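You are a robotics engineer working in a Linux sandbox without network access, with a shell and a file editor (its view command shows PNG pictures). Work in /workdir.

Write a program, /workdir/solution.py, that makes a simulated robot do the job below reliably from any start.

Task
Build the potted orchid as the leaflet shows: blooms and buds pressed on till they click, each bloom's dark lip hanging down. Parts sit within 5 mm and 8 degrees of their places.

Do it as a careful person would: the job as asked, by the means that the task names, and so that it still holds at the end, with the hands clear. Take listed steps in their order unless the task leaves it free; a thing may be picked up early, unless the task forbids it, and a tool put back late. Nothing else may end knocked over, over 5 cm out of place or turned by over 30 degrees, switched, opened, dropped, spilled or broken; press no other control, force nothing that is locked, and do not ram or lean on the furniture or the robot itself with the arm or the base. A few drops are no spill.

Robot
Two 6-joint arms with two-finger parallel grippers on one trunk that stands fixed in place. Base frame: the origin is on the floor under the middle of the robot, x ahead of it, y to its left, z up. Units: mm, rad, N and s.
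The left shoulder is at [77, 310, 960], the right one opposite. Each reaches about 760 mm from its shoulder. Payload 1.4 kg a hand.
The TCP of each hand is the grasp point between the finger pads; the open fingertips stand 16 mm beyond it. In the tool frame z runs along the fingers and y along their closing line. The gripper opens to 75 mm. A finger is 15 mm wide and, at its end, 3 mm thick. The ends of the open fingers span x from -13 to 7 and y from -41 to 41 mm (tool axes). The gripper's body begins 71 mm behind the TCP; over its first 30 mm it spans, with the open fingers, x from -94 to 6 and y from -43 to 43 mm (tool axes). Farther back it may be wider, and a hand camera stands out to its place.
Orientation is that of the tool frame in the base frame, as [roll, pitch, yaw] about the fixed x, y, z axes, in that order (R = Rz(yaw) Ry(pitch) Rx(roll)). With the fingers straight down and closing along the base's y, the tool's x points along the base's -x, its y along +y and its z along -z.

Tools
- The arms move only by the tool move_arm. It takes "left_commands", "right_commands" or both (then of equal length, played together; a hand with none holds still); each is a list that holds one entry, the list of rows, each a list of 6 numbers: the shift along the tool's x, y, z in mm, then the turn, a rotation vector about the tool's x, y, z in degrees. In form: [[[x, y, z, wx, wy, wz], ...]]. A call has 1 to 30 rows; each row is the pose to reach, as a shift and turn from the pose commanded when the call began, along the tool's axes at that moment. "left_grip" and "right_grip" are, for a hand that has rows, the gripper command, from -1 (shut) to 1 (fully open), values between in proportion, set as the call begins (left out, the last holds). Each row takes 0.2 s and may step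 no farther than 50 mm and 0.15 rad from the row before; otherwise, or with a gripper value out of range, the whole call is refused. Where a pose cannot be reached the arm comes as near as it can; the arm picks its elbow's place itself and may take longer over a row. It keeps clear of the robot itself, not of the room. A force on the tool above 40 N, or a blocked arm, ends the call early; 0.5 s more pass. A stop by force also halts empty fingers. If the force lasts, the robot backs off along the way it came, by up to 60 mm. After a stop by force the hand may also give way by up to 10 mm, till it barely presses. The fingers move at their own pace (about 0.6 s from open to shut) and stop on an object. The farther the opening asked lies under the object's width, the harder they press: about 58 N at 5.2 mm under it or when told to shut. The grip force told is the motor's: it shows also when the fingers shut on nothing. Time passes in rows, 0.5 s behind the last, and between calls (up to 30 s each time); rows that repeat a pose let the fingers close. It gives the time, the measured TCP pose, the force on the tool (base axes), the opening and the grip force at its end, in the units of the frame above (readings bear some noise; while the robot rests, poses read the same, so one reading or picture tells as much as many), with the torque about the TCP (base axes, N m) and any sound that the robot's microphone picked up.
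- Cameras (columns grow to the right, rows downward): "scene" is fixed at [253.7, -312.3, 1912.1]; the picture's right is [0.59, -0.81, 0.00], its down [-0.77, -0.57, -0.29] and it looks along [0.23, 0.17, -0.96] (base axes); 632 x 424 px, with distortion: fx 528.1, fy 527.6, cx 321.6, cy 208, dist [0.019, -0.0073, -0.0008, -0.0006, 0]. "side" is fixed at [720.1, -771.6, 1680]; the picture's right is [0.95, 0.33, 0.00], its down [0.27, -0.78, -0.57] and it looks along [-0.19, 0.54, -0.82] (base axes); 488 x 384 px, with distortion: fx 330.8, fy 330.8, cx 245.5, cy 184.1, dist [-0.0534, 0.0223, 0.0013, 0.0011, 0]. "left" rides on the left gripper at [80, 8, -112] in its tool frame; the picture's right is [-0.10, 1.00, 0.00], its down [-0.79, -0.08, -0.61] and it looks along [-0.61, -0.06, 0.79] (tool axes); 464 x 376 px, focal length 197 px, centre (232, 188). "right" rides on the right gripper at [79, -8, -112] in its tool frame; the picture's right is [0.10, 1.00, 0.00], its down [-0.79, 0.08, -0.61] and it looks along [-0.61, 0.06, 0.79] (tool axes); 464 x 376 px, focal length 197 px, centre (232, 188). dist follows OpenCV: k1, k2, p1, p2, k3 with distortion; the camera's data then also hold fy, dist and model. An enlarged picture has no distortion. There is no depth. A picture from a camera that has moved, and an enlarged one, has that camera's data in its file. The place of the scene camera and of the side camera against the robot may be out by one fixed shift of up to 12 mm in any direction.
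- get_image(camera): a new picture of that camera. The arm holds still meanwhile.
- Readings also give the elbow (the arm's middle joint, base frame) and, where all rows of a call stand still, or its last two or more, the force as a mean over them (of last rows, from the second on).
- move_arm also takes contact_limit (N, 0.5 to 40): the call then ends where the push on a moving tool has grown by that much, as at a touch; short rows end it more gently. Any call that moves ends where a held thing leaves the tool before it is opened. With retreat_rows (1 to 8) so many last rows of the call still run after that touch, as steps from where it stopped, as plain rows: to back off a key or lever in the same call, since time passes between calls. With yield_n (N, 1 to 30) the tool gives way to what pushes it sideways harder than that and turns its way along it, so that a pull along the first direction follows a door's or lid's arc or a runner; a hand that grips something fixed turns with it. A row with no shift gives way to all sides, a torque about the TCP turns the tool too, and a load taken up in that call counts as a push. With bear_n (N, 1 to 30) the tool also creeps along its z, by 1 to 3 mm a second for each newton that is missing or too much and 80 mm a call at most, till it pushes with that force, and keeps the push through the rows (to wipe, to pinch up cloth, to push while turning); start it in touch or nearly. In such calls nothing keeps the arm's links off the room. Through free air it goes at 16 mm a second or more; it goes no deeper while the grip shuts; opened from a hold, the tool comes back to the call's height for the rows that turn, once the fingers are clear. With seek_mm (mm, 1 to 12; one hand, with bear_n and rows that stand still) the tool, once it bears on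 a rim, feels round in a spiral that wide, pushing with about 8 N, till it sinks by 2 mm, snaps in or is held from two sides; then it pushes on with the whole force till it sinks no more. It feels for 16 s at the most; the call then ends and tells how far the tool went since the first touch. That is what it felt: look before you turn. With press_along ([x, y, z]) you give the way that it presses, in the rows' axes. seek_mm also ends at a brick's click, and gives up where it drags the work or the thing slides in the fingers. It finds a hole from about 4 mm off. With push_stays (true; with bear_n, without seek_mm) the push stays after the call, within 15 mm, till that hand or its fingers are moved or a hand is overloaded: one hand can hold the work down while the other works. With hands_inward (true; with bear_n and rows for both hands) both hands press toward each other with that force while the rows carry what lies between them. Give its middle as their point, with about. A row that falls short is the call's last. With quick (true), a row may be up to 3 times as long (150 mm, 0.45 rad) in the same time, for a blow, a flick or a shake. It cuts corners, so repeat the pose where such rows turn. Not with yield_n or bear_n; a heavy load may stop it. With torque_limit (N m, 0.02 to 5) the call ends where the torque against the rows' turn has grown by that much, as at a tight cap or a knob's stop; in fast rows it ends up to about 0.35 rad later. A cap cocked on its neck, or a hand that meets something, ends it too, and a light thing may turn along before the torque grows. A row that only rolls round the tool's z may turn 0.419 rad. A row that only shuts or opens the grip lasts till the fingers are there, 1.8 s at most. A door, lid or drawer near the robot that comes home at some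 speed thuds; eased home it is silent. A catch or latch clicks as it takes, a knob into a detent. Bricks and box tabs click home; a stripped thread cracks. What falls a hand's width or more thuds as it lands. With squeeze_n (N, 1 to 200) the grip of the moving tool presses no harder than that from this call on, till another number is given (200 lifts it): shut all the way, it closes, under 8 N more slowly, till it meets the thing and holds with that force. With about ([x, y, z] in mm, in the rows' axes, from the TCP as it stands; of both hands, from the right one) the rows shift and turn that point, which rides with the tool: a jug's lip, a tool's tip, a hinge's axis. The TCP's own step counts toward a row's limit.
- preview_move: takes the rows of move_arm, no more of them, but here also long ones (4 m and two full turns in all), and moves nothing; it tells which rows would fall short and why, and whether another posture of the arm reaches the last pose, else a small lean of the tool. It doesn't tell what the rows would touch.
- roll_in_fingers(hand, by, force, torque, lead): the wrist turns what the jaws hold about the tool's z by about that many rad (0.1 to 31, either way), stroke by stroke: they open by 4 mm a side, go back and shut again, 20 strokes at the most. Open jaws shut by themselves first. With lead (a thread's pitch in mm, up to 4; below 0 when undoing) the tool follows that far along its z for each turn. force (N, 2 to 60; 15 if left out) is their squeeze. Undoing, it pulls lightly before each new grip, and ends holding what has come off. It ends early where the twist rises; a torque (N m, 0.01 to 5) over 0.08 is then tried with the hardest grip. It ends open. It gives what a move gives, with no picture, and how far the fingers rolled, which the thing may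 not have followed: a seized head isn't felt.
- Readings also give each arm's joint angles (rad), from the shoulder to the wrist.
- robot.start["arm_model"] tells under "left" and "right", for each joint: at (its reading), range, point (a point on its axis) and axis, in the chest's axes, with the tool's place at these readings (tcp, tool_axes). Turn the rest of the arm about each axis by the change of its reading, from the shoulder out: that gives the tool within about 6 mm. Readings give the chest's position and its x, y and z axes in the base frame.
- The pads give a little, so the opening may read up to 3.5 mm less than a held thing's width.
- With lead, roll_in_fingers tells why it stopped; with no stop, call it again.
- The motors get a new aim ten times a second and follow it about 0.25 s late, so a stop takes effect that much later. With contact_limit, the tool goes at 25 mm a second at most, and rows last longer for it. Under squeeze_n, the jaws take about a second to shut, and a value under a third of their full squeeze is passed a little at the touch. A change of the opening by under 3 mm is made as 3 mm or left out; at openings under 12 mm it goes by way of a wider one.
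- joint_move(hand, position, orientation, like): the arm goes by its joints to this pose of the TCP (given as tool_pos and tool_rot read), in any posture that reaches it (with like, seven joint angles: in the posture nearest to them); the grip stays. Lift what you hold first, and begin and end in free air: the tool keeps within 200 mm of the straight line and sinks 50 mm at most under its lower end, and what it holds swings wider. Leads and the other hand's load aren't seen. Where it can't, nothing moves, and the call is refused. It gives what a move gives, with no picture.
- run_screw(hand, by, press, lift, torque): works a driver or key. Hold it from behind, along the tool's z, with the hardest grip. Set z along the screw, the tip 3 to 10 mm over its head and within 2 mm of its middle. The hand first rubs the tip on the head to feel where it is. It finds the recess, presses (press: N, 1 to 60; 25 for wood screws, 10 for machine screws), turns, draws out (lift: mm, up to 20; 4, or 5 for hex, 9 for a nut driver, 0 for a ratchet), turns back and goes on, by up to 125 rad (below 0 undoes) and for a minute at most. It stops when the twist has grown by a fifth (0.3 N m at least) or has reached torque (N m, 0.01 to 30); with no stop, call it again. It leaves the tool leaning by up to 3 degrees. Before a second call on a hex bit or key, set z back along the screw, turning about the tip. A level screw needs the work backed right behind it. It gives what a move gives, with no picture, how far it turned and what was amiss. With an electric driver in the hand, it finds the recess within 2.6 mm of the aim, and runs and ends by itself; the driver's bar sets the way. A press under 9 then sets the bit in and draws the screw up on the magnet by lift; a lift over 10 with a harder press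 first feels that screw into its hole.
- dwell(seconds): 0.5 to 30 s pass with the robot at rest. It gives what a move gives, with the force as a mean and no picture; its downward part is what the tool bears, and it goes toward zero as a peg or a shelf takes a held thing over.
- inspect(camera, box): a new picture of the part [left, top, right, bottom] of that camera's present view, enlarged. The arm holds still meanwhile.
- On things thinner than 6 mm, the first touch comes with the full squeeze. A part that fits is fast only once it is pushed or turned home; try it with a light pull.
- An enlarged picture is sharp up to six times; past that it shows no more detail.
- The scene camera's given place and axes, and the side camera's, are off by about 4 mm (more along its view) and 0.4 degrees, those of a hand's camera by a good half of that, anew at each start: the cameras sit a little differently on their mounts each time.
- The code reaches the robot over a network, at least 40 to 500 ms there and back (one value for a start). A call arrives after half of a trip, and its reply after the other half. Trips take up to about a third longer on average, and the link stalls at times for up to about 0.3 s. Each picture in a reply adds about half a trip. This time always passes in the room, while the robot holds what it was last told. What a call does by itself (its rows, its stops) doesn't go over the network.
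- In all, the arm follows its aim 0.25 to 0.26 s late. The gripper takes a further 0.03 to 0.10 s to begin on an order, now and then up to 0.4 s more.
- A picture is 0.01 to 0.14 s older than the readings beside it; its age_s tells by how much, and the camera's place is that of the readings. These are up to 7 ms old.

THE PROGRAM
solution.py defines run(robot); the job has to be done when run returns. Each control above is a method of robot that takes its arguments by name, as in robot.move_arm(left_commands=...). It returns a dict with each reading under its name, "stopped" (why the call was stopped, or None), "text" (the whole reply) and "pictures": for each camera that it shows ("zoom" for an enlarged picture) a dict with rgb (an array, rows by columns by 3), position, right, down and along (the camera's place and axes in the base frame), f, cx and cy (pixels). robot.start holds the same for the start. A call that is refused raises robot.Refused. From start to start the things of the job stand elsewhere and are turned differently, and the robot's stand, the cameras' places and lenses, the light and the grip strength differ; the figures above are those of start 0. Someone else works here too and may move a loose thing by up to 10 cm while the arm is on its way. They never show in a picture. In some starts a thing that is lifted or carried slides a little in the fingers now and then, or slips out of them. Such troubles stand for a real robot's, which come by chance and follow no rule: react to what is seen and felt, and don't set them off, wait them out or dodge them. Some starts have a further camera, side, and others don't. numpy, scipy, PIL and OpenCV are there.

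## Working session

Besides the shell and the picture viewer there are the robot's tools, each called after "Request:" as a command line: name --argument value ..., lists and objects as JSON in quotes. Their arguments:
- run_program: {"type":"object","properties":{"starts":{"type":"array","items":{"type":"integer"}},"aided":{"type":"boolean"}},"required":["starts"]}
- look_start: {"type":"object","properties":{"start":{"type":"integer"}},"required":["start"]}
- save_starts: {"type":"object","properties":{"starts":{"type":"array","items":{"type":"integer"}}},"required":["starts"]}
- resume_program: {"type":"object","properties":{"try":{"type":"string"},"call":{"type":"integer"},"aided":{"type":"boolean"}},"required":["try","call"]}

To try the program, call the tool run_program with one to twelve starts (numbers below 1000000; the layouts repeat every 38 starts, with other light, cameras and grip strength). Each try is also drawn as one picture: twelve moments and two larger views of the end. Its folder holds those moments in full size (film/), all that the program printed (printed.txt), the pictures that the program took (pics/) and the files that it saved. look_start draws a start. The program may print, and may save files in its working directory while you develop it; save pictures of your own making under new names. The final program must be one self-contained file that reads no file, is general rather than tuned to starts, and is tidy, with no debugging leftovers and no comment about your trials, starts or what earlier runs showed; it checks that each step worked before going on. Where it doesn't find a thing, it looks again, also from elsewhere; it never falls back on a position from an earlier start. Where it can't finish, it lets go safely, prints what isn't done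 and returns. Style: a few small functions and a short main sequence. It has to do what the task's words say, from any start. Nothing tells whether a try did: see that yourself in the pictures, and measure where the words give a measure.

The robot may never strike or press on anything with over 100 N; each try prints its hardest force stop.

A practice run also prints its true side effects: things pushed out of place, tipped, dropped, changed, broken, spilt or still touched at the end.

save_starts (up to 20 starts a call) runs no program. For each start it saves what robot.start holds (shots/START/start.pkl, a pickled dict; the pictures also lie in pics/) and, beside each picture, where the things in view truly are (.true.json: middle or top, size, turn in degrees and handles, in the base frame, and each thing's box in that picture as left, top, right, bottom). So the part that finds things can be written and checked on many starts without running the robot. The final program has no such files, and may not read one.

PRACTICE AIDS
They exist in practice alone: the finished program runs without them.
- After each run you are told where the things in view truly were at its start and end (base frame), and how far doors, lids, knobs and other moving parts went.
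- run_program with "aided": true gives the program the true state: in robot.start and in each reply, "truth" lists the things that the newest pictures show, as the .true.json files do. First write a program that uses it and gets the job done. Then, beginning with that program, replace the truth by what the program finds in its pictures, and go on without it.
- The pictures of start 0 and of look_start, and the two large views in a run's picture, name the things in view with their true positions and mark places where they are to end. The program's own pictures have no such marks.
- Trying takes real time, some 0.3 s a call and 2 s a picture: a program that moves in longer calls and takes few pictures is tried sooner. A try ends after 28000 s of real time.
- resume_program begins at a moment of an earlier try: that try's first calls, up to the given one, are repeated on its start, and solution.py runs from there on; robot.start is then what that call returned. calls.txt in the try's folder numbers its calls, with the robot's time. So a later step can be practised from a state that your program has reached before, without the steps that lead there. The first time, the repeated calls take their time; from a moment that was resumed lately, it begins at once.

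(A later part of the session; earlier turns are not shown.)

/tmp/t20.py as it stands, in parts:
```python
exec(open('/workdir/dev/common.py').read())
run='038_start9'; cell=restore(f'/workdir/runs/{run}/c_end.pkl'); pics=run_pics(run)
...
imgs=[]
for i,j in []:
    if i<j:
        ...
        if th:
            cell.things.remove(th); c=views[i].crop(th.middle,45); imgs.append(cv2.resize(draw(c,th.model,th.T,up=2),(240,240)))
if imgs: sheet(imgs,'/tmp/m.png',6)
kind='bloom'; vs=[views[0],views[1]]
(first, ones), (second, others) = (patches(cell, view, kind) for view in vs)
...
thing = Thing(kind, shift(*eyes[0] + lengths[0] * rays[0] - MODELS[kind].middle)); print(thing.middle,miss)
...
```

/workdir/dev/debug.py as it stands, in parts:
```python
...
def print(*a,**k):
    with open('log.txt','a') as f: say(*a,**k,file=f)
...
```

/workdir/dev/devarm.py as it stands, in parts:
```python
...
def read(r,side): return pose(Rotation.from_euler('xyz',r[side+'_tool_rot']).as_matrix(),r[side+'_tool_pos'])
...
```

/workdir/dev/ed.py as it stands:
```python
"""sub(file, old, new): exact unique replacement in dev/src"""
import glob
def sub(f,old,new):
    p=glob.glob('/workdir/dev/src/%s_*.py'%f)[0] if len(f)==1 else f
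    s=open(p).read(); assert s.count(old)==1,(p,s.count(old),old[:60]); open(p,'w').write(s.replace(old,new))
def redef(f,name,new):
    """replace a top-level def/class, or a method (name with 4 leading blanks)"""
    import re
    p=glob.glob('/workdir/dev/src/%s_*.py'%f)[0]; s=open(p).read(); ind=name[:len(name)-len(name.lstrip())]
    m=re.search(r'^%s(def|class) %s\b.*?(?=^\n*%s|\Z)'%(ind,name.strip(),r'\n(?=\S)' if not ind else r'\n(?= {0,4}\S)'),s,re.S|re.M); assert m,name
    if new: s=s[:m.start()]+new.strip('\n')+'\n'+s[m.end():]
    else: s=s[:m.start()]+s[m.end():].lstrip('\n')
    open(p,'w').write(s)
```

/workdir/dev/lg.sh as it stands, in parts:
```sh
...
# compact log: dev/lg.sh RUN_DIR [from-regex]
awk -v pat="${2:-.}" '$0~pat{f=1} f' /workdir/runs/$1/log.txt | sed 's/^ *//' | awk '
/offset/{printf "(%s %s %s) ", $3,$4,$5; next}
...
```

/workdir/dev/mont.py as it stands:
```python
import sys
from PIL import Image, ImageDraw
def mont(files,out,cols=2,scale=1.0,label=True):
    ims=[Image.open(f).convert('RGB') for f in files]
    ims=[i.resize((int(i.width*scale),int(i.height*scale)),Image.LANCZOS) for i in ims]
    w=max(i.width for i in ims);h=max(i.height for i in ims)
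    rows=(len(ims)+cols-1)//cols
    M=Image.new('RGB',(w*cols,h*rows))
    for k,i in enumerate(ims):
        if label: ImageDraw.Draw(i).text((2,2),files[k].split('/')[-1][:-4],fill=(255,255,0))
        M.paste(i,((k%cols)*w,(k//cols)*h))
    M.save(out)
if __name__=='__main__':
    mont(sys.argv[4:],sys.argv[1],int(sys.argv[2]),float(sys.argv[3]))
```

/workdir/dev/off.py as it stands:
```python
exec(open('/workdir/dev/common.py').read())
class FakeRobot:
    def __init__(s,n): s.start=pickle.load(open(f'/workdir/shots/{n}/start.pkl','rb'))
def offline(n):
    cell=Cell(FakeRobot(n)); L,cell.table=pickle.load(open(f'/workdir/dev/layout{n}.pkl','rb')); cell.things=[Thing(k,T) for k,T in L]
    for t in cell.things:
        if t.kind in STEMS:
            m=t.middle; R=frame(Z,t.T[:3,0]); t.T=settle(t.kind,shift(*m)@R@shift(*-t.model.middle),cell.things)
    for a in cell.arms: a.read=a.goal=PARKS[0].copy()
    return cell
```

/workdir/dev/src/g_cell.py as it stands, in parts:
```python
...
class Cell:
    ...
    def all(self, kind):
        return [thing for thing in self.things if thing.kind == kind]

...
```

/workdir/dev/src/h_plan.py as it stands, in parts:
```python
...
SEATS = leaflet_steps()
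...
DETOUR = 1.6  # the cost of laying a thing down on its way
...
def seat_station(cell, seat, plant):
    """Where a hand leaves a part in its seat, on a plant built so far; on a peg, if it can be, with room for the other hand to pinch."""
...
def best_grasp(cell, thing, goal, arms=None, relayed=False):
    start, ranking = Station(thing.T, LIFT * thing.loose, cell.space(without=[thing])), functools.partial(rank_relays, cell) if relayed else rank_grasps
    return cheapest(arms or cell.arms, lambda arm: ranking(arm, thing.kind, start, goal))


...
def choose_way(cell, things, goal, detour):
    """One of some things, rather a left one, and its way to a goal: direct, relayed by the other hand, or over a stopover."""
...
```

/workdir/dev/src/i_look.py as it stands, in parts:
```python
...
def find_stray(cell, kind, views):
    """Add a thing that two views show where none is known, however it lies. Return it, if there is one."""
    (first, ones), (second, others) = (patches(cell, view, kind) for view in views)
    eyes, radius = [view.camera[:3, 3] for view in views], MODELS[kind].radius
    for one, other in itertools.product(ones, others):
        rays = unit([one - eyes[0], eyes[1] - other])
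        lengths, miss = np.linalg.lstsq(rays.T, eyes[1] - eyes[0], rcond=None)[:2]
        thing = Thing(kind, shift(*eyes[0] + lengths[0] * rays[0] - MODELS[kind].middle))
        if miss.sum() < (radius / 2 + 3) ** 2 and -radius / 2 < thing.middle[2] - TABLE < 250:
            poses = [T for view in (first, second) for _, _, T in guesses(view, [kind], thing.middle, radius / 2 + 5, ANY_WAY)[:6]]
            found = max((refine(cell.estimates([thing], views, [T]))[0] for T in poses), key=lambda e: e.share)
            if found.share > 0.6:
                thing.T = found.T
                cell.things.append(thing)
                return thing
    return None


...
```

View /tmp/m.png

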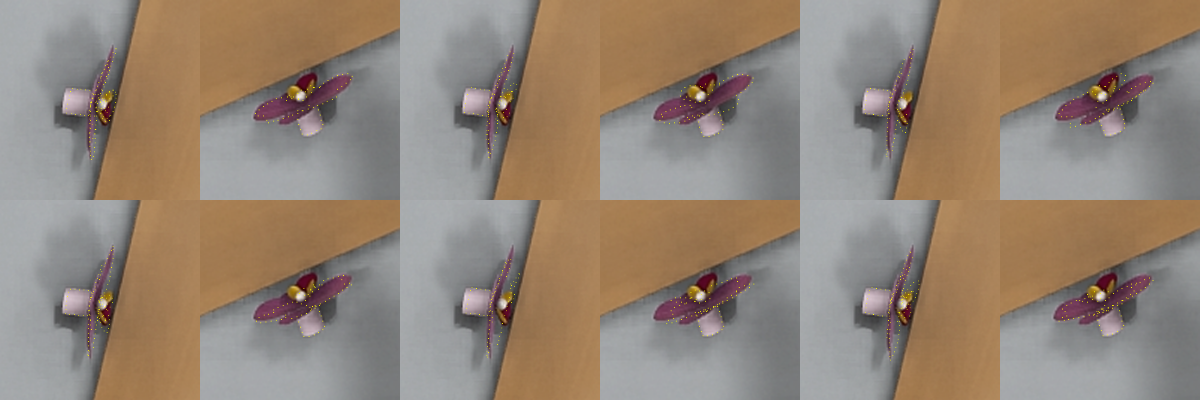

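```bash
cd /workdir && cat > /tmp/e3.py <<'EOF'
import sys; sys.path.insert(0,'/workdir/dev')
from ed import *
sub('i','''            if found.share > 0.6:
                thing.T = found.T
                cell.things.append(thing)''','''            thing.T, alike = found.T, [t for t in cell.things if t.model.colours == thing.model.colours]
            if found.share > 0.48 and all(np.linalg.norm(t.middle - thing.middle) > radius / 2 for t in alike):
                cell.things.append(thing)''')
EOF
python /tmp/e3.py; sed -i 's/^for i,j in \[\]:/for i,j in itertools.permutations(range(4),2):/' /tmp/t20.py; python - <<'EOF'
s=open('/tmp/t20.py').read(); s=s[:s.index("kind='bloom'; vs=")]
s=s.replace("            cell.things.remove(th);","""            if (i,j)==(0,1):
                for a in cell.arms: a.tried=[]; a.setbacks=[]
                seat=[s for s in SEATS if s not in cell.seated][0]; goal=seat_station(cell,seat,cell.plant); print('grasp',best_grasp(cell,th,None)[0],best_grasp(cell,th,goal)[0]); w=choose_way(cell,[th],goal,DETOUR)[1]; print(w if isinstance(w,str) or w is None else w.poses[0].round(2))
            cell.things.remove(th);""")
open('/tmp/t20.py','w').write(s)
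EOF
OMP_NUM_THREADS=1 python /tmp/t20.py | tail -14; cat /tmp/f11_a.txt
```

```text
1234 right [ 433. -486.  740.] [array([ 374., -354.,  755.])]
1242 right [ 336. -539.  740.] [array([ 380., -363.,  755.])]
10
1221 1230 (array([ 383., -359.,  754.]), array([-0.99,  0.01, -0.12]), array([ 0.19, -0.97, -0.12])) 3s
grasp 0.9772855829939084 inf
[[ -0.99   0.12   0.09 283.69]
 [ -0.15  -0.81  -0.56  43.5 ]
 [ -0.    -0.57   0.82 759.84]
 [  0.     0.     0.     1.  ]]
1221 1234 (array([ 382., -360.,  764.]), array([-1.  , -0.01, -0.09]), array([ 0.19, -0.98, -0.09])) 2s
1221 1242 (array([ 383., -359.,  757.]), array([-1.  , -0.03, -0.03]), array([-0.8 ,  0.59, -0.03])) 2s
1230 1234 (array([ 381., -360.,  761.]), array([-1.  ,  0.01, -0.04]), array([ 0.19, -0.98, -0.04])) 2s
1230 1242 (array([ 384., -360.,  751.]), array([-0.78, -0.02, -0.63]), array([-0.34, -0.7 , -0.63])) 2s
1234 1242 None 2s
```

```bash
cd /workdir && (OMP_NUM_THREADS=1 nohup python dev/f11.py 10 11 12 13 14 15 16 17 18 19 > /tmp/f11_b.txt 2>&1 &) ; sleep 420; cat /tmp/f11_a.txt /tmp/f11_b.txt
```

```text
START 0 [633. -43.] [ 524. -150.] [lle(472,-90) r0.0>553,-407] [sle(452,-157) r0.3>420,-559] | [bbl(519,-245) r0.5>423,-77] [bbl(659,-160) r2.6>565,67] |  0:r0.3 1:r1.4 2:r0.3 3:[sle(487,-25) r2.6>409,-511] r2.6 4:l2.1 5:l0.4 6:l0.3 7:l0.1 8:l0.4 9:l1.2 10:l1.1 11:l1.1 12:[ssp(748,-425) r1.9>609,-408] r0.5 13:l2.2 14:[bbl(565,67) l1.4>487,220] l1.0 15*:r0.9 16:[bbl(432,-376) r0.6>390,143] l1.0 17:[bbl(469,-590) r0.5>423,-9] l1.8 18*:r0.2 time 125
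START 1 [621.  76.] [ 523. -105.] [ssp(625,-285) r1.5>521,-377] [lle(472,-32) r0.5>671,-396] [sle(539,-103) r0.3>397,-494] [sle(511,25) r0.0>677,-325] | [bbl(693,-39) r2.6>429,70] |  0:r0.3 1:[lle(671,-396) r0.0>685,-491] [lle(685,-491) r5.4>547,-280] r2.0 2:r0.3 3:r4.2 4:l2.4{a71} 5:l1.1 6:l0.1 7:l0.6 8:l0.4 9:r0.7 10:l0.9 11:l1.2 12:r2.3 13:l1.1 14:l1.6 15:[bbl(394,-292) r1.8>445,231] l0.1 16:[bbl(371,-392) r0.5>436,86] l0.6 17:[bbl(578,-499) r0.8>394,206] l0.5 18:[bbu(504,-513) r0.4>436,69] l2.2 time 131
START 2 [487.  -3.] [438. -75.] [bbl(530,-116) r1.1>394,241] [lle(387,-65) r2.9>365,-505] | |  0:[lle(385,88) r1.6>526,-130] r0.3 1:[lle(365,-505) r3.2>641,-501] [lle(641,-501) r0.0>439,-500] r0.1 2:r3.1{a72} 3:[sle(364,21) r2.6>469,-496] r0.3 4:l2.5{a113} 5:l0.9 6:l1.5 7:l1.0 8:l0.5 9:l1.5 10:l1.4 11:l1.6 12:[ssp(513,-344) r0.5>527,-420] r0.4 13:[bbl(556,116) l0.5>383,277] l0.7 14:[bbl(342,-258) l0.9>396,301] l0.8 15:[bbl(351,-185) l0.6>369,279] l0.1 16:[bbl(309,-338) l2.5>397,375] l0.2 17:[bbl(339,-477) r0.3>332,43] l0.3 time 149
START 10 [520.  22.] [430. -75.] [ssp(478,-224) r0.5>497,-402] | |  0:[lle(334,154) r1.5>511,-219] r0.3 1:[lle(334,22) r2.6>498,-229] r0.0 2:r0.8 3:[sle(551,193) r3.2>492,-238] r0.3 4:l2.5{a113} 5:l0.9 6:l1.4 7:l0.8 8:l0.5 9:l1.3 10:r0.1 11:l0.2 12:r0.5 13:[bbl(233,-154) l1.1>419,191] l0.7 14:[bbl(372,-190) l2.1>352,379] l1.6 15:[bbl(427,-452) r0.0>290,94] l0.7 16:[bbl(345,-452) r0.1>298,42] l0.3 18:r1.1 time 131
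START 11 [615.  48.] [486. -45.] [bbl(472,-58) l0.5>519,336] [lle(432,24) l2.6>517,464] | [bbl(673,-58) r1.6>395,-191] |  0:[lle(517,464) l0.0>545,57] r0.4 1:[lle(432,159) r2.5>423,-458] r1.5 2:r2.3{a122} 3:[sle(411,92) r2.6>417,-447] r2.8 4:l2.0{a77} 5:l2.1 6:l0.8 7:l0.9 8:l0.5 9:l0.8 10:l0.6 11:l0.9 12:r2.2 13:[bbl(575,143) l0.7>443,421] l3.4 14:r3.3 15:[bbl(357,-124) l0.5>438,369] l0.5 16:l1.7 17:[bbl(505,-453) r0.6>389,148] l0.0 18:r1.4 time 131
START 12 [562.  37.] [466. -75.] [bbl(520,-85) l1.5>382,500] | |  0:r1.7 1:r1.8 2:[sle(355,75) l2.6>456,141] l0.3 3:[sle(354,-60) r2.6>424,-443] r1.3 4:l1.7 5:l0.8 6:l0.6 7:l0.9 8:l0.5 9:l0.5 10:l1.0 11:l0.3 12:r2.8{a92} 13:[bbl(331,-126) l0.5>375,338] l0.7 14:[bbl(435,68) l1.3>360,291] l0.6 15:[bbl(323,-216) l0.7>394,435] l0.1 16:[bbl(316,-315) r1.2>300,196] l0.3 17:[bbl(345,-475) r0.1>325,70] l0.0 18:r1.7 time 140
```

```bash
cd /workdir && for p in $(pgrep -f f11.py); do renice 19 -p $p >/dev/null; done; dev/build.sh hook && python -c "import ast;ast.parse(open('solution.py').read())" && python -m pyflakes solution.py 2>/dev/null | head; cat dev/build.sh
```

```text
#!/bin/bash
cd /workdir; cat dev/src/*.py > solution.py
if [ -n "$1" ]; then cat dev/debug.py >> solution.py; for f in "$@"; do cat dev/$f.py >> solution.py; done; fi
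python -m py_compile solution.pybash: renice: command not found
bash: renice: command not found
```

Request:
run_program --starts '[1,3,10,12]'

```text
start 1: the program ran to its end; ended at 1303 s after 604 calls; force stops 0; side effects: none; picture: runs/040_start1/film.png
truly, at the start (base frame, mm): orchid pot middle [626.0, 75.0, 779.0], turned 91.0 degrees; long orchid leaf middle [475.0, -34.0, 770.0], turned 0.0 degrees; long orchid leaf middle [376.0, -39.0, 750.0], turned 95.0 degrees; short orchid leaf middle [516.0, 24.0, 749.0], turned -3.0 degrees; short orchid leaf middle [545.0, -105.0, 749.0], turned -9.0 degrees; tall flower spike middle [716.0, 307.0, 759.0], turned -68.0 degrees; short flower spike middle [630.0, -287.0, 759.0], turned -131.0 degrees; orchid bloom middle [375.0, 190.0, 749.0], turned 4.0 degrees; orchid bloom middle [517.0, 169.0, 757.0], turned -52.0 degrees; orchid bloom middle [439.0, 239.0, 757.0], turned -107.0 degrees; orchid bloom middle [513.0, 243.0, 757.0], turned -37.0 degrees; orchid bloom middle [366.0, 306.0, 749.0], turned -92.0 degrees; orchid bloom middle [494.0, 517.0, 749.0], turned 102.0 degrees; orchid bud middle [462.0, 359.0, 755.0], turned -93.0 degrees; orchid bloom middle [390.0, -185.0, 750.0], turned 136.0 degrees; orchid bloom middle [699.0, -40.0, 749.0], turned 144.0 degrees
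truly, at the end (base frame, mm): orchid pot middle [523.0, -86.0, 779.0], turned 89.0 degrees; long orchid leaf middle [580.0, 319.0, 750.0], turned 68.0 degrees; long orchid leaf middle [526.0, 5.0, 818.0], turned 89.0 degrees; short orchid leaf middle [588.0, -88.0, 819.0], turned -1.0 degrees; short orchid leaf middle [644.0, -476.0, 749.0], turned -19.0 degrees; tall flower spike middle [716.0, 307.0, 759.0], turned -68.0 degrees; short flower spike middle [630.0, -287.0, 759.0], turned -131.0 degrees; orchid bloom middle [375.0, 190.0, 749.0], turned 4.0 degrees; orchid bloom middle [517.0, 169.0, 757.0], turned -52.0 degrees; orchid bloom middle [439.0, 239.0, 757.0], turned -107.0 degrees; orchid bloom middle [513.0, 243.0, 757.0], turned -37.0 degrees; orchid bloom middle [366.0, 306.0, 749.0], turned -92.0 degrees; orchid bloom middle [494.0, 517.0, 749.0], turned 102.0 degrees; orchid bud middle [462.0, 359.0, 755.0], turned -93.0 degrees; orchid bloom middle [390.0, -185.0, 750.0], turned 136.0 degrees; orchid bloom middle [699.0, -40.0, 749.0], turned 144.0 degrees
ep, seat)
    ~~~~~~~^^^^^^^^^^^^^^^^^^^^^^^^
  File "solution.py", line 2709, in attempt
    return _attempt2(cell,step,*details,**k)
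  File "solution.py", line 2692, in attempt
    return _attempt(cell,step,*details,**k)
  File "solution.py", line 2548, in attempt
    free_hands(cell)
    ~~~~~~~~~~^^^^^^
  File "solution.py", line 2704, in free_hands
    if LIMIT['seen']>LIMIT['troubles']: checkpoint(cell,'c_end'); raise RuntimeError('too many troubles')
                                                                  ^^^^^^^^^^^^^^^^^^^^^^^^^^^^^^^^^^^^^^^
RuntimeError: too many troubles

done 2 troubles 11 calls 604 t 1299.3 pics 294 cpu 225 real 1530

start 3: the program ran to its end; ended at 2896 s after 1201 calls; force stops 0; side effects: none; picture: runs/040_start3/film.png
truly, at the start (base frame, mm): orchid pot middle [581.0, -97.0, 779.0], turned -49.0 degrees; long orchid leaf middle [433.0, -87.0, 770.0], turned -4.0 degrees; long orchid leaf middle [320.0, -103.0, 750.0], turned 82.0 degrees; short orchid leaf middle [501.0, 28.0, 749.0], turned 120.0 degrees; short orchid leaf middle [408.0, -153.0, 770.0], turned -4.0 degrees; tall flower spike middle [573.0, 249.0, 759.0], turned -41.0 degrees; short flower spike middle [569.0, -331.0, 759.0], turned -139.0 degrees; orchid bloom middle [399.0, 180.0, 757.0], turned -90.0 degrees; orchid bloom middle [583.0, 34.0, 749.0], turned -9.0 degrees; orchid bloom middle [328.0, 214.0, 749.0], turned 177.0 degrees; orchid bloom middle [679.0, 40.0, 749.0], turned 26.0 degrees; orchid bloom middle [385.0, 377.0, 757.0], turned -146.0 degrees; orchid bloom middle [473.0, 328.0, 757.0], turned -135.0 degrees; orchid bud middle [403.0, 231.0, 755.0], turned 7.0 degrees; orchid bloom middle [511.0, -572.0, 749.0], turned -152.0 degrees; orchid bloom middle [333.0, -483.0, 749.0], turned 83.0 degrees
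truly, at the end (base frame, mm): orchid pot middle [482.0, -132.0, 779.0], turned -88.0 degrees; long orchid leaf middle [484.0, -223.0, 818.0], turned -88.0 degrees; long orchid leaf middle [479.0, -41.0, 818.0], turned 92.0 degrees; short orchid leaf middle [417.0, -134.0, 819.0], turned -178.0 degrees; short orchid leaf middle [547.0, -131.0, 819.0], turned 2.0 degrees; tall flower spike middle [472.0, -28.0, 897.0], turned -88.0 degrees; short flower spike middle [479.0, -228.0, 882.0], turned -88.0 degrees; orchid bloom middle [461.0, -47.0, 990.0], turned -88.0 degrees; orchid bloom middle [469.0, -190.0, 889.0], turned -88.0 degrees; orchid bloom middle [462.0, -45.0, 936.0], turned -88.0 degrees; orchid bloom middle [468.0, -173.0, 941.0], turned -88.0 degrees; orchid bloom middle [464.0, -79.0, 893.0], turned -88.0 degrees; orchid bloom middle [464.0, -99.0, 943.0], turned -88.0 degrees; orchid bud middle [454.0, 62.0, 984.0], turned 92.0 degrees; orchid bloom middle [469.0, -232.0, 982.0], turned -88.0 degrees; orchid bloom middle [458.0, 23.0, 1012.0], turned -88.0 degrees
done 19 troubles 1 calls 1201 t 2895.7 pics 412 cpu 347 real 3476

start 10: the program ran to its end; ended at 3833 s after 2035 calls; force stops 1, the hardest at 40 N; side effects: none; picture: runs/040_start10/film.png
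truly, at the start (base frame, mm): orchid pot middle [512.0, 18.0, 779.0], turned -158.0 degrees; long orchid leaf middle [325.0, 16.0, 770.0], turned 0.0 degrees; long orchid leaf middle [325.0, 152.0, 770.0], turned 0.0 degrees; short orchid leaf middle [543.0, 189.0, 749.0], turned -153.0 degrees; short orchid leaf middle [220.0, 3.0, 749.0], turned 86.0 degrees; tall flower spike middle [623.0, 424.0, 759.0], turned -24.0 degrees; short flower spike middle [466.0, -229.0, 759.0], turned -122.0 degrees; orchid bloom middle [228.0, 219.0, 749.0], turned 105.0 degrees; orchid bloom middle [347.0, 234.0, 757.0], turned -55.0 degrees; orchid bloom middle [246.0, 434.0, 749.0], turned -33.0 degrees; orchid bloom middle [347.0, 308.0, 757.0], turned -40.0 degrees; orchid bloom middle [432.0, 231.0, 749.0], turned 87.0 degrees; orchid bloom middle [347.0, 382.0, 757.0], turned -135.0 degrees; orchid bud middle [441.0, 422.0, 747.0], turned -6.0 degrees; orchid bloom middle [221.0, -157.0, 749.0], turned 158.0 degrees; orchid bloom middle [291.0, -215.0, 757.0], turned 9.0 degrees
truly, at the end (base frame, mm): orchid pot middle [432.0, -71.0, 779.0], turned -97.0 degrees; long orchid leaf middle [421.0, -162.0, 818.0], turned -97.0 degrees; long orchid leaf middle [443.0, 19.0, 818.0], turned 83.0 degrees; short orchid leaf middle [496.0, -80.0, 819.0], turned -7.0 degrees; short orchid leaf middle [367.0, -63.0, 819.0], turned 173.0 degrees; tall flower spike middle [437.0, 33.0, 897.0], turned -97.0 degrees; short flower spike middle [415.0, -165.0, 882.0], turned -97.0 degrees; orchid bloom middle [431.0, 85.0, 1012.0], turned -97.0 degrees; orchid bloom middle [430.0, 61.0, 962.0], turned -97.0 degrees; orchid bloom middle [418.0, -36.0, 943.0], turned -97.0 degrees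; orchid bloom middle [425.0, 18.0, 936.0], turned -97.0 degrees; orchid bloom middle [424.0, 16.0, 990.0], turned -97.0 degrees; orchid bloom middle [422.0, -16.0, 893.0], turned -97.0 degrees; orchid bud middle [433.0, 125.0, 984.0], turned 17.0 degrees; orchid bloom middle [411.0, -126.0, 889.0], turned -97.0 degrees; orchid bloom middle [412.0, -109.0, 941.0], turned -97.0 degrees
ep, seat)
    ~~~~~~~^^^^^^^^^^^^^^^^^^^^^^^^
  File "solution.py", line 2709, in attempt
    return _attempt2(cell,step,*details,**k)
  File "solution.py", line 2692, in attempt
    return _attempt(cell,step,*details,**k)
  File "solution.py", line 2548, in attempt
    free_hands(cell)
    ~~~~~~~~~~^^^^^^
  File "solution.py", line 2704, in free_hands
    if LIMIT['seen']>LIMIT['troubles']: checkpoint(cell,'c_end'); raise RuntimeError('too many troubles')
                                                                  ^^^^^^^^^^^^^^^^^^^^^^^^^^^^^^^^^^^^^^^
RuntimeError: too many troubles

done 18 troubles 11 calls 2035 t 3831.8 pics 858 cpu 591 real 4984

start 12: the program ran to its end; ended at 4358 s after 1908 calls; force stops 0; side effects: orchid short bud is still touched; picture: runs/040_start12/film.png
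truly, at the start (base frame, mm): orchid pot middle [564.0, 45.0, 779.0], turned -65.0 degrees; long orchid leaf middle [317.0, 26.0, 750.0], turned -178.0 degrees; long orchid leaf middle [375.0, 152.0, 770.0], turned 0.0 degrees; short orchid leaf middle [355.0, 84.0, 770.0], turned 0.0 degrees; short orchid leaf middle [355.0, -52.0, 770.0], turned 0.0 degrees; tall flower spike middle [523.0, 349.0, 759.0], turned -41.0 degrees; short flower spike middle [505.0, -276.0, 759.0], turned -129.0 degrees; orchid bloom middle [310.0, 574.0, 749.0], turned -162.0 degrees; orchid bloom middle [425.0, 241.0, 757.0], turned -54.0 degrees; orchid bloom middle [339.0, 269.0, 757.0], turned 82.0 degrees; orchid bloom middle [436.0, 77.0, 749.0], turned -18.0 degrees; orchid bloom middle [294.0, 333.0, 749.0], turned -84.0 degrees; orchid bloom middle [424.0, 389.0, 757.0], turned -134.0 degrees; orchid bud middle [300.0, 386.0, 747.0], turned 50.0 degrees; orchid bloom middle [346.0, -469.0, 749.0], turned 9.0 degrees; orchid bloom middle [331.0, -117.0, 757.0], turned -175.0 degrees
truly, at the end (base frame, mm): orchid pot middle [430.0, -42.0, 779.0], turned -81.0 degrees; long orchid leaf middle [444.0, -131.0, 818.0], turned -81.0 degrees; long orchid leaf middle [417.0, 48.0, 818.0], turned 99.0 degrees; short orchid leaf middle [366.0, -51.0, 819.0], turned -171.0 degrees; short orchid leaf middle [495.0, -32.0, 819.0], turned 9.0 degrees; tall flower spike middle [411.0, 61.0, 898.0], turned -81.0 degrees; short flower spike middle [441.0, -136.0, 882.0], turned -81.0 degrees; orchid bloom middle [409.0, 10.0, 893.0], turned -81.0 degrees; orchid bloom middle [398.0, 86.0, 962.0], turned -81.0 degrees; orchid bloom middle [404.0, 43.0, 937.0], turned -81.0 degrees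; orchid bloom middle [426.0, -100.0, 889.0], turned -81.0 degrees; orchid bloom middle [412.0, -10.0, 943.0], turned -81.0 degrees; orchid bloom middle [404.0, 41.0, 991.0], turned -81.0 degrees; orchid bud middle [384.0, 148.0, 985.0], turned 99.0 degrees; orchid bloom middle [439.0, -181.0, 946.0], turned -81.0 degrees; orchid bloom middle [424.0, -83.0, 941.0], turned -81.0 degrees
Traceback (most recent call last):
  File "solution.py", line 2695, in guarded
    try: f(*a)
         ~^^^^
  File "solution.py", line 2565, in run
    attempt(cell, review, tries=2)
    ~~~~~~~^^^^^^^^^^^^^^^^^^^^^^^
  File "solution.py", line 2708, in attempt
    if time.time()-T00>LIMIT['real']: checkpoint(cell,'c_end'); raise RuntimeError('time')
                                                                ^^^^^^^^^^^^^^^^^^^^^^^^^^
RuntimeError: time

done 18 troubles 5 calls 1908 t 4357.4 pics 719 cpu 540 real 5555
```

```bash
cd /workdir; cat /tmp/f11_a.txt /tmp/f11_b.txt | grep -c START; grep -o '!![^[]*' /tmp/f11_a.txt /tmp/f11_b.txt | cut -c1-100; for s in 1 3 10 12; do echo "== $s"; grep -n "TROUBLE\|^ *\[.*build_step" runs/040_start$s/log.txt | sed 's/  */ /g' | awk '/build_step/{printf "%s%s ", $2,$4; next}{print "\n   " $0}' | cut -c1-700; echo; done
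```

```text
20
== 1

   78: [148|387] TROUBLE no hand gets hold of a bloom

   86: [159|410] TROUBLE no hand gets hold of a bloom
build_steplong build_steplong 
   126: [201|515] TROUBLE no grasp takes a long leaf to its place
build_steplong 
   131: [213|533] TROUBLE no grasp takes a long leaf to its place
build_steplong 
   136: [222|533] TROUBLE no grasp takes a long leaf to its place
build_steplong 
   141: [231|533] TROUBLE no grasp takes a long leaf to its place
build_steplong 
   146: [240|533] TROUBLE no grasp takes a long leaf to its place
build_steplong 
   151: [249|533] TROUBLE no grasp takes a long leaf to its place
build_stepshort 
   172: [270|634] TROUBLE the short leaf isn't seen at its seat
build_stepshort 
   203: [308|725] TROUBLE the short leaf isn't seen at its seat
build_stepshort 
   348: [495|1085] TROUBLE the short leaf doesn't go in
build_stepshort build_stepshort 
   412: [581|1267] TROUBLE no grasp takes a short leaf to its place
build_stepshort 
   417: [604|1299] TROUBLE no grasp takes a short leaf to its place

== 3
build_steplong build_steplong build_stepshort build_stepshort build_steptall build_stepbloom build_stepbloom build_stepbloom build_stepbloom build_stepbloom build_stepbloom build_stepbud build_stepshort build_stepbloom build_stepbloom build_stepbloom build_stepbloom build_stepbloom build_stepbud 
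   898: [1132|2699] TROUBLE no hand gets to pinch the bud

   900: [1132|2699] TROUBLE no hand gets to pinch the bud

   902: [1132|2699] TROUBLE no hand gets to pinch the bud

== 10

   36: [100|252] TROUBLE the pot isn't where it was
build_steplong build_steplong build_stepshort 
   149: [234|530] TROUBLE a short leaf isn't where it was
build_stepshort 
   156: [259|560] TROUBLE a short leaf isn't where it was
build_stepshort build_stepshort build_steptall build_stepbloom build_stepbloom build_stepbloom build_stepbloom build_stepbloom build_stepbloom build_stepbud 
   732: [987|1900] TROUBLE the bud doesn't go in
build_stepbud 
   766: [1034|2001] TROUBLE the right arm fell short: out of reach
build_stepbud build_stepshort 
   928: [1237|2316] TROUBLE the short spike doesn't go in
build_stepshort 
   1057: [1394|2541] TROUBLE the short spike doesn't go in
build_stepshort build_stepbloom build_stepbloom build_stepbloom build_stepbloom build_stepbloom 
   1367: [1754|3381] TROUBLE the right arm fell short: stopped in row 1 (right hand): the force on the tool passed its limit at 40 N (the readings are from after the stop); the commanded pose is now the measured one
build_stepbloom 
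   1591: [1951|3637] TROUBLE the bloom doesn't go in
build_stepbloom build_stepbud 
   1691: [2023|3818] TROUBLE a bud isn't where it was
build_stepbud 
   1702: [2035|3831] TROUBLE no hand gets hold of a bud

== 12
build_steplong build_steplong build_stepshort build_stepshort build_steptall build_stepbloom build_stepbloom build_stepbloom build_stepbloom build_stepbloom build_stepbloom build_stepbud build_stepshort build_stepbloom build_stepbloom 
   891: [1138|2588] TROUBLE no hand gets to pinch the bloom

   893: [1138|2588] TROUBLE no hand gets to pinch the bloom

   895: [1138|2588] TROUBLE no hand gets to pinch the bloom
build_stepbloom build_stepbloom build_stepbloom build_stepbud 
   1174: [1485|3454] TROUBLE the bud isn't seen at its seat
build_stepbud 
   1268: [1608|3701] TROUBLE the bud isn't in its seat
build_stepbud 
   1307: [1660|3836] TROUBLE the bud isn't seen at its seat
build_stepbud 
   1436: [1831|4176] TROUBLE the bud isn't in its seat
build_stepbud 
   1449: [1858|4246] TROUBLE the fingers missed a bud
build_stepbud 
   1488: [1908|4357] TROUBLE the bud isn't seen at its seat
```

View /workdir/runs/040_start3/film.png

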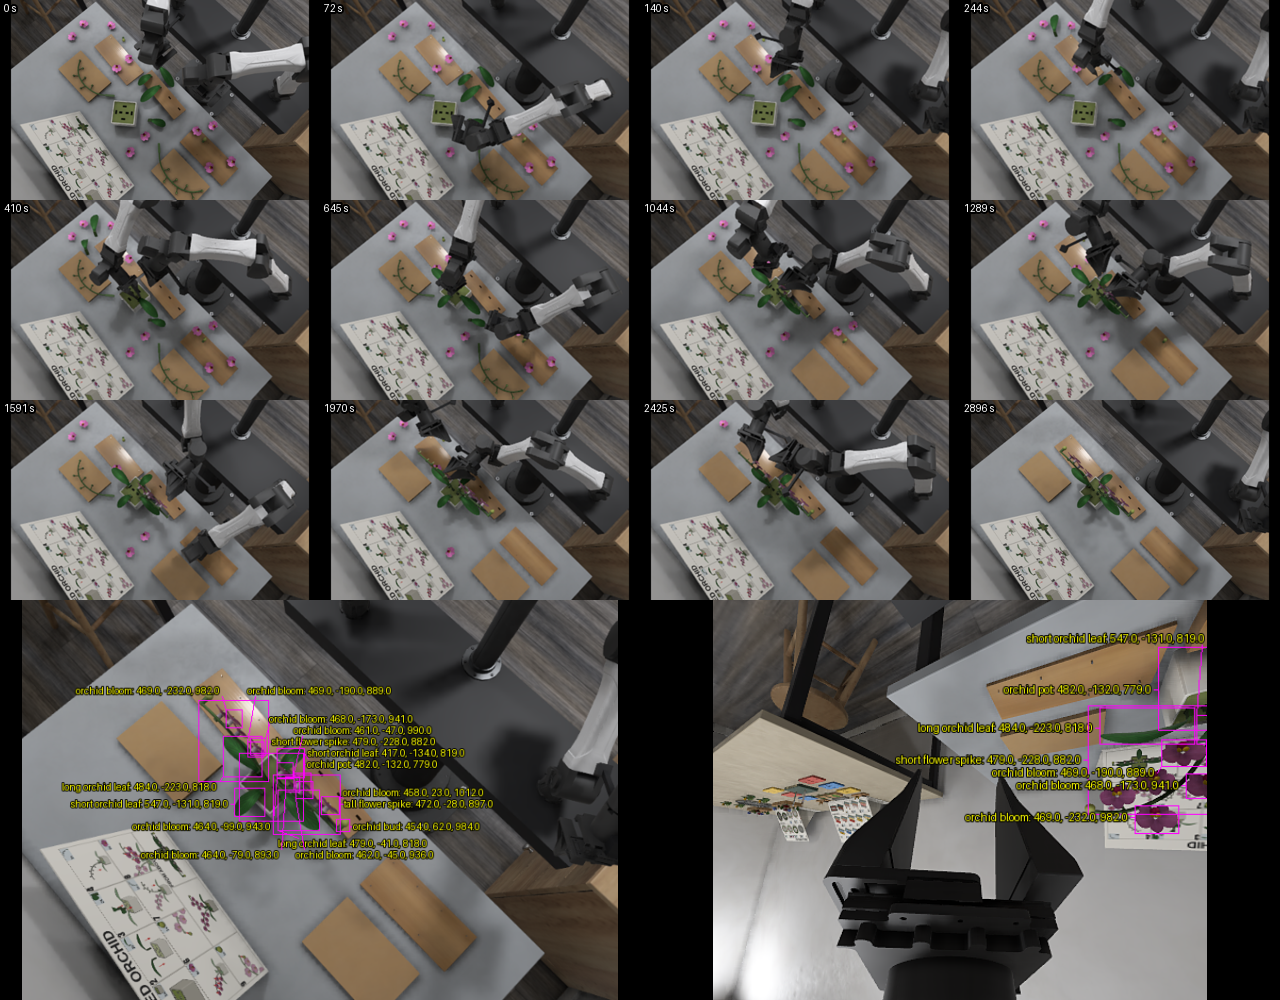

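```bash
cd /workdir && sed -n '20,128p' runs/040_start1/log.txt | grep -v "approach\|enter\|release\|check_hold" | cut -c1-150 | sed 's/  */ /g'
```

```text
 [77|226] locate True long leaf 0.80 [-2.6 0.4 2.4 0.6 6.6 -0.3]
 [77|226] lay_down left T[550. 263. 740.]
 [79|232] locate True long leaf 0.72 [ 0.5 -0.1 -2. 0.1 -2.2 0.1]
 [82|239] find_stopover short leaf@[ 540 -103 749] S[495. -90. 794.]
 [82|239] -> [40.0,S[427. 486. 742.]] cpu 4.3
 [82|239] move_aside short leaf@[ 540 -103 749] S[427. 486. 742.]
 [82|239] examine left short leaf@[ 540 -103 749] T[504. -98. 772.]
 [86|254] locate True short leaf 0.47 [ 0.9 -4.3 -0.4 0.1 0.8 -2.4]
 [86|254] grasp left short leaf@[ 540 -109 748] 285
 [92|265] shut left 35 N width 14.2
 [92|265] take left short leaf tcp in thing [-6.7 0.5 31.1] z [ 0.95 -0.01 -0.31] y [0.01 1. 0. ] tilt 43
 [94|268] locate True short leaf 0.85 [-2.4 1.4 -0.4 2.6 4.2 0.5]
 [94|268] lay_down left T[427. 486. 742.]
 [97|277] locate True short leaf 0.86 [-0.2 0.1 -0. 0.5 -0.3 0.2]
 [100|284] find_stopover short leaf@[511 25 749] S[495. -90. 794.]
 [100|284] -> [40.0,S[ 467. -458. 742.]] cpu 3.1
 [100|284] move_aside short leaf@[511 25 749] S[ 467. -458. 742.]
 [100|284] examine right short leaf@[511 25 749] T[474. 27. 771.]
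 [105|300] locate True short leaf 0.41 [-1. -0.1 -1.2 -2.6 3.2 1.6]
 [105|300] grasp right short leaf@[510 28 746] 283
 [111|311] shut right 35 N width 13.4
 [111|311] take right short leaf tcp in thing [-5. 3.1 31.8] z [ 0.98 0.01 -0.2 ] y [-0.01 1. 0. ] tilt 48
 [113|314] locate True short leaf 0.86 [-0.2 -0.3 1.6 -0.8 0.2 0.8]
 [113|314] lay_down right T[ 467. -458. 742.]
 [115|320] locate True short leaf 0.88 [-0.6 -0.1 -0. -0. 0.5 -0.3]
 [118|328] drag_pot
 [122|341] locate True pot 0.92 [ 0.9 1.5 -1.1 -0. -0. 0. ]
 [126|350] locate True pot 0.92 [-0.1 -0.3 -1. -0. 0. 0. ]
 [132|359] shut left 40 N width 61.9
 [135|370] locate True pot 0.70 [ 0.9 -0.9 2.4 -0. -0. 0.6]
 [137|373] locate True pot 0.74 [ 0.7 0.3 2.1 -0. -0. 0.4]
 [139|375] locate True pot 0.61 [ 0.4 -0.5 0.2 -0. 0. 0.4]
 [141|377] locate True pot 0.00 [ 0.7 0.5 2. -0. -0. 0.1]
 [143|379] locate True pot 0.72 [-0.1 0.6 -0.3 0. 0. -0.5]
 [148|387] locate True pot 0.95 [-0.6 4.4 3.1 -0. -0. -0.2]
CHECKPOINT c_make_room call 148 t 388 pics 49 cpu 56 real 409
[148|387] make_room
 [148|387] find_stopover bloom@[697 -39 751] S[ 508. -224. 949.]
 [148|387] -> [inf] cpu 6.8
 [148|387] move_aside bloom@[697 -39 751]
 [148|387] TROUBLE no hand gets hold of a bloom
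make_room: no hand gets hold of a bloom
[148|387] free_hands
[150|410] search
[159|410] make_room
 [159|410] find_stopover bloom@[697 -39 751] S[ 509. -222. 946.]
 [159|410] -> [inf] cpu 6.7
 [159|410] move_aside bloom@[697 -39 751]
 [159|410] TROUBLE no hand gets hold of a bloom
make_room: no hand gets hold of a bloom
CHECKPOINT c_build_step00 call 159 t 410 pics 58 cpu 87 real 468
[159|410] build_step #0 long leaf
 [159|410] examine right long leaf@[372 -37 749] T[377. -96. 781.]
 [163|442] locate True long leaf 0.54 [-0.6 2.5 -3. 0.3 0.2 0.2]
 [163|442] grasp right long leaf@[370 -38 746] 28
 [171|459] shut right 35 N width 13.2
 [171|459] take right long leaf tcp in thing [-9.4 -0.8 39.8] z [ 0.91 -0. -0.41] y [0. 1. 0.] tilt 48
 [173|461] locate True long leaf 0.70 [-3. 0.4 0.1 0.5 6.2 1.6]
 [174|466] put_in right #0 long leaf
 [174|466] watch left 0.6 False
 [176|474] -> True cpu 0.5
 [178|474] locate True pot 0.77 [ 0.2 -1.7 -3.2 -0. -0. 0.2] long leaf 0.77 [ 1. 0.1 0.3 0.9 -7.1 -1. ]
 [178|474] offset 3.6 45.1 7.1deg [ 3.2 -1.8 45.1 1. -7. -1.2]
 [182|481] locate True pot 0.54 [-0.7 0.2 4. -0. 0. 0.1] long leaf 0.32 [ 0.4 0. 0.7 0.2 -1.5 -0.5]
 [182|481] offset 0.9 22.5 1.4deg [-0.6 0.6 22.5 0.2 -1.3 -0.5]
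 [183|487] wiggle right (0.0,) miss [0.2 0.3 1.1] 0.3deg F [-9.2, -1.2, 1.5]
 [185|487] locate True pot 0.53 [-0.3 -0.6 -1.2 0. -0. -0.2] long leaf 0.43 [-0.6 0.4 -0.4 1.2 0.3 0. ]
 [185|487] offset 0.3 19.4 1.5deg [ 0.2 0.2 19.4 1.4 0.3 0.2]
 [187|495] wiggle right (4.0,) miss [ 0.3 0.8 -6.8] 2.0deg F [-3.4, -0.6, -1.2]
 [189|495] locate False pot 0.90 [-0.1 -0.3 -0.1 0. 0. 0.1] long leaf 0.25 [ 0. -0. 0. -0. -0. 0.]
 [189|495] watch left 0.6 True
 [190|502] -> True cpu 0.3
 [192|502] locate True pot 0.88 [ 0.7 -0. 0.8 -0. 0. 0.2] long leaf 0.83 [ 1.4 -0.3 3.1 -1.8 1. 0.4]
 [192|502] offset 1.2 11.1 3.4deg [ 1. -0.6 11.1 -1.6 2.9 -0.4]
 [194|510] wiggle right (2.0,) miss [0.1 0.4 2.7] 1.0deg F [-0.5, -0.5, -1.3]
 [196|510] locate True pot 0.86 [-0.3 0. -0.2 0. 0. -0.2] long leaf 0.95 [ 0.4 0.4 1.6 0.1 0.3 -0. ]
 [196|510] offset 1.7 1.6 1.1deg [ 1.7 -0. 1.6 0.9 0.7 -0.2]
 [199|515] check_seat [right,left] #0 long leaf
 [201|515] locate True pot 0.79 [ 0.9 0.6 -0.2 -0. -0. -0.2] long leaf 0.44 [ 0.4 -1. -1.3 -0.5 2.3 -0.2]
 [201|515] offset 0.2 0.5 3.0deg [-0.2 -0.1 0.5 0.5 2.9 -0.1]
 [201|515] -> [0.5,3.0] cpu 0.2
CHECKPOINT c_build_step01 call 201 t 516 pics 75 cpu 93 real 577
[201|515] build_step #1 long leaf
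 [201|515] TROUBLE no grasp takes a long leaf to its place
build_step: no grasp takes a long leaf to its place
[201|515] free_hands
```

```bash
cd /workdir && python dev/mont.py /tmp/m.png 2 0.6 runs/040_start1/f0086.jpg runs/040_start1/f0182.jpg runs/040_start1/f0189.jpg runs/040_start1/f0201.jpg runs/040_start1/f0268.jpg runs/040_start1/f0270.jpg 2>&1 | tail -1; sed -n '152,215p' runs/040_start1/log.txt | grep -v "approach\|enter\|release\|check_hold" | cut -c1-150 | sed 's/  */ /g' | head -24
```

```text
FileNotFoundError: [Errno 2] No such file or directory: 'runs/040_start1/f0268.jpg'
build_step: no grasp takes a long leaf to its place
CHECKPOINT c_build_step02 call 249 t 534 pics 120 cpu 123 real 684
[249|533] build_step #2 short leaf
 [249|533] examine right short leaf@[ 458 -496 749] T[ 467. -460. 779.]
 [253|594] locate True short leaf 0.53 [ 5.8 -0.5 1.7 -0.8 -1.5 1.3]
 [253|594] grasp right short leaf@[ 457 -501 749] 141
 [259|606] shut right 35 N width 13.0
 [259|606] take right short leaf tcp in thing [-9.1 0.2 36.1] z [ 0.91 0. -0.4 ] y [-0. 1. 0.] tilt 40
 [261|608] locate True short leaf 0.90 [-0.8 -0.1 -1.5 0. 3.6 0.9]
 [262|615] put_in right #2 short leaf
 [262|615] watch left 0.6 False
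 [264|623] -> True cpu 0.4
 [266|623] locate False pot 0.07 [-1. 1.7 -2.6 0. 0. 0. ] short leaf 0.20 [ 0. 0. 0. 0. 0. -0.]
 [266|623] watch left 0.6 True
 [267|631] -> True cpu 0.3
 [269|631] locate False pot 0.44 [-0.4 -0.1 0. 0. 0. 0.1] short leaf 0.28 [ 0. 0. 0. 0. -0. -0.]
 [269|631] offset 2.2 42.2 0.7deg [-2.2 0.2 42.2 -0.2 0.3 0.5]
 [270|634] TROUBLE the short leaf isn't seen at its seat
build_step: the short leaf isn't seen at its seat
[270|634] free_hands
 [272|640] locate True short leaf 0.91 [0.6 0.1 0.1 0.1 0.4 0.2]
 [272|640] find_spare_place right
 [272|640] -> T[ 532. -307. 742.] cpu 8.2
 [272|640] lay_down right T[ 532. -307. 742.]
```

View /tmp/m.png

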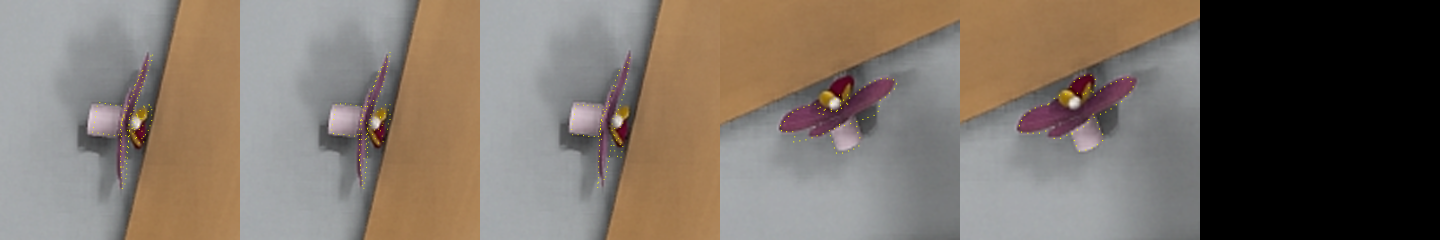

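```bash
cd /workdir && python dev/mont.py /tmp/m.png 2 0.65 runs/040_start1/f0086.jpg runs/040_start1/f0182.jpg runs/040_start1/f0189.jpg runs/040_start1/f0201.jpg runs/040_start1/f0266.jpg runs/040_start1/f0269.jpg 2>&1 | tail -1
```

```text
(no output)
```

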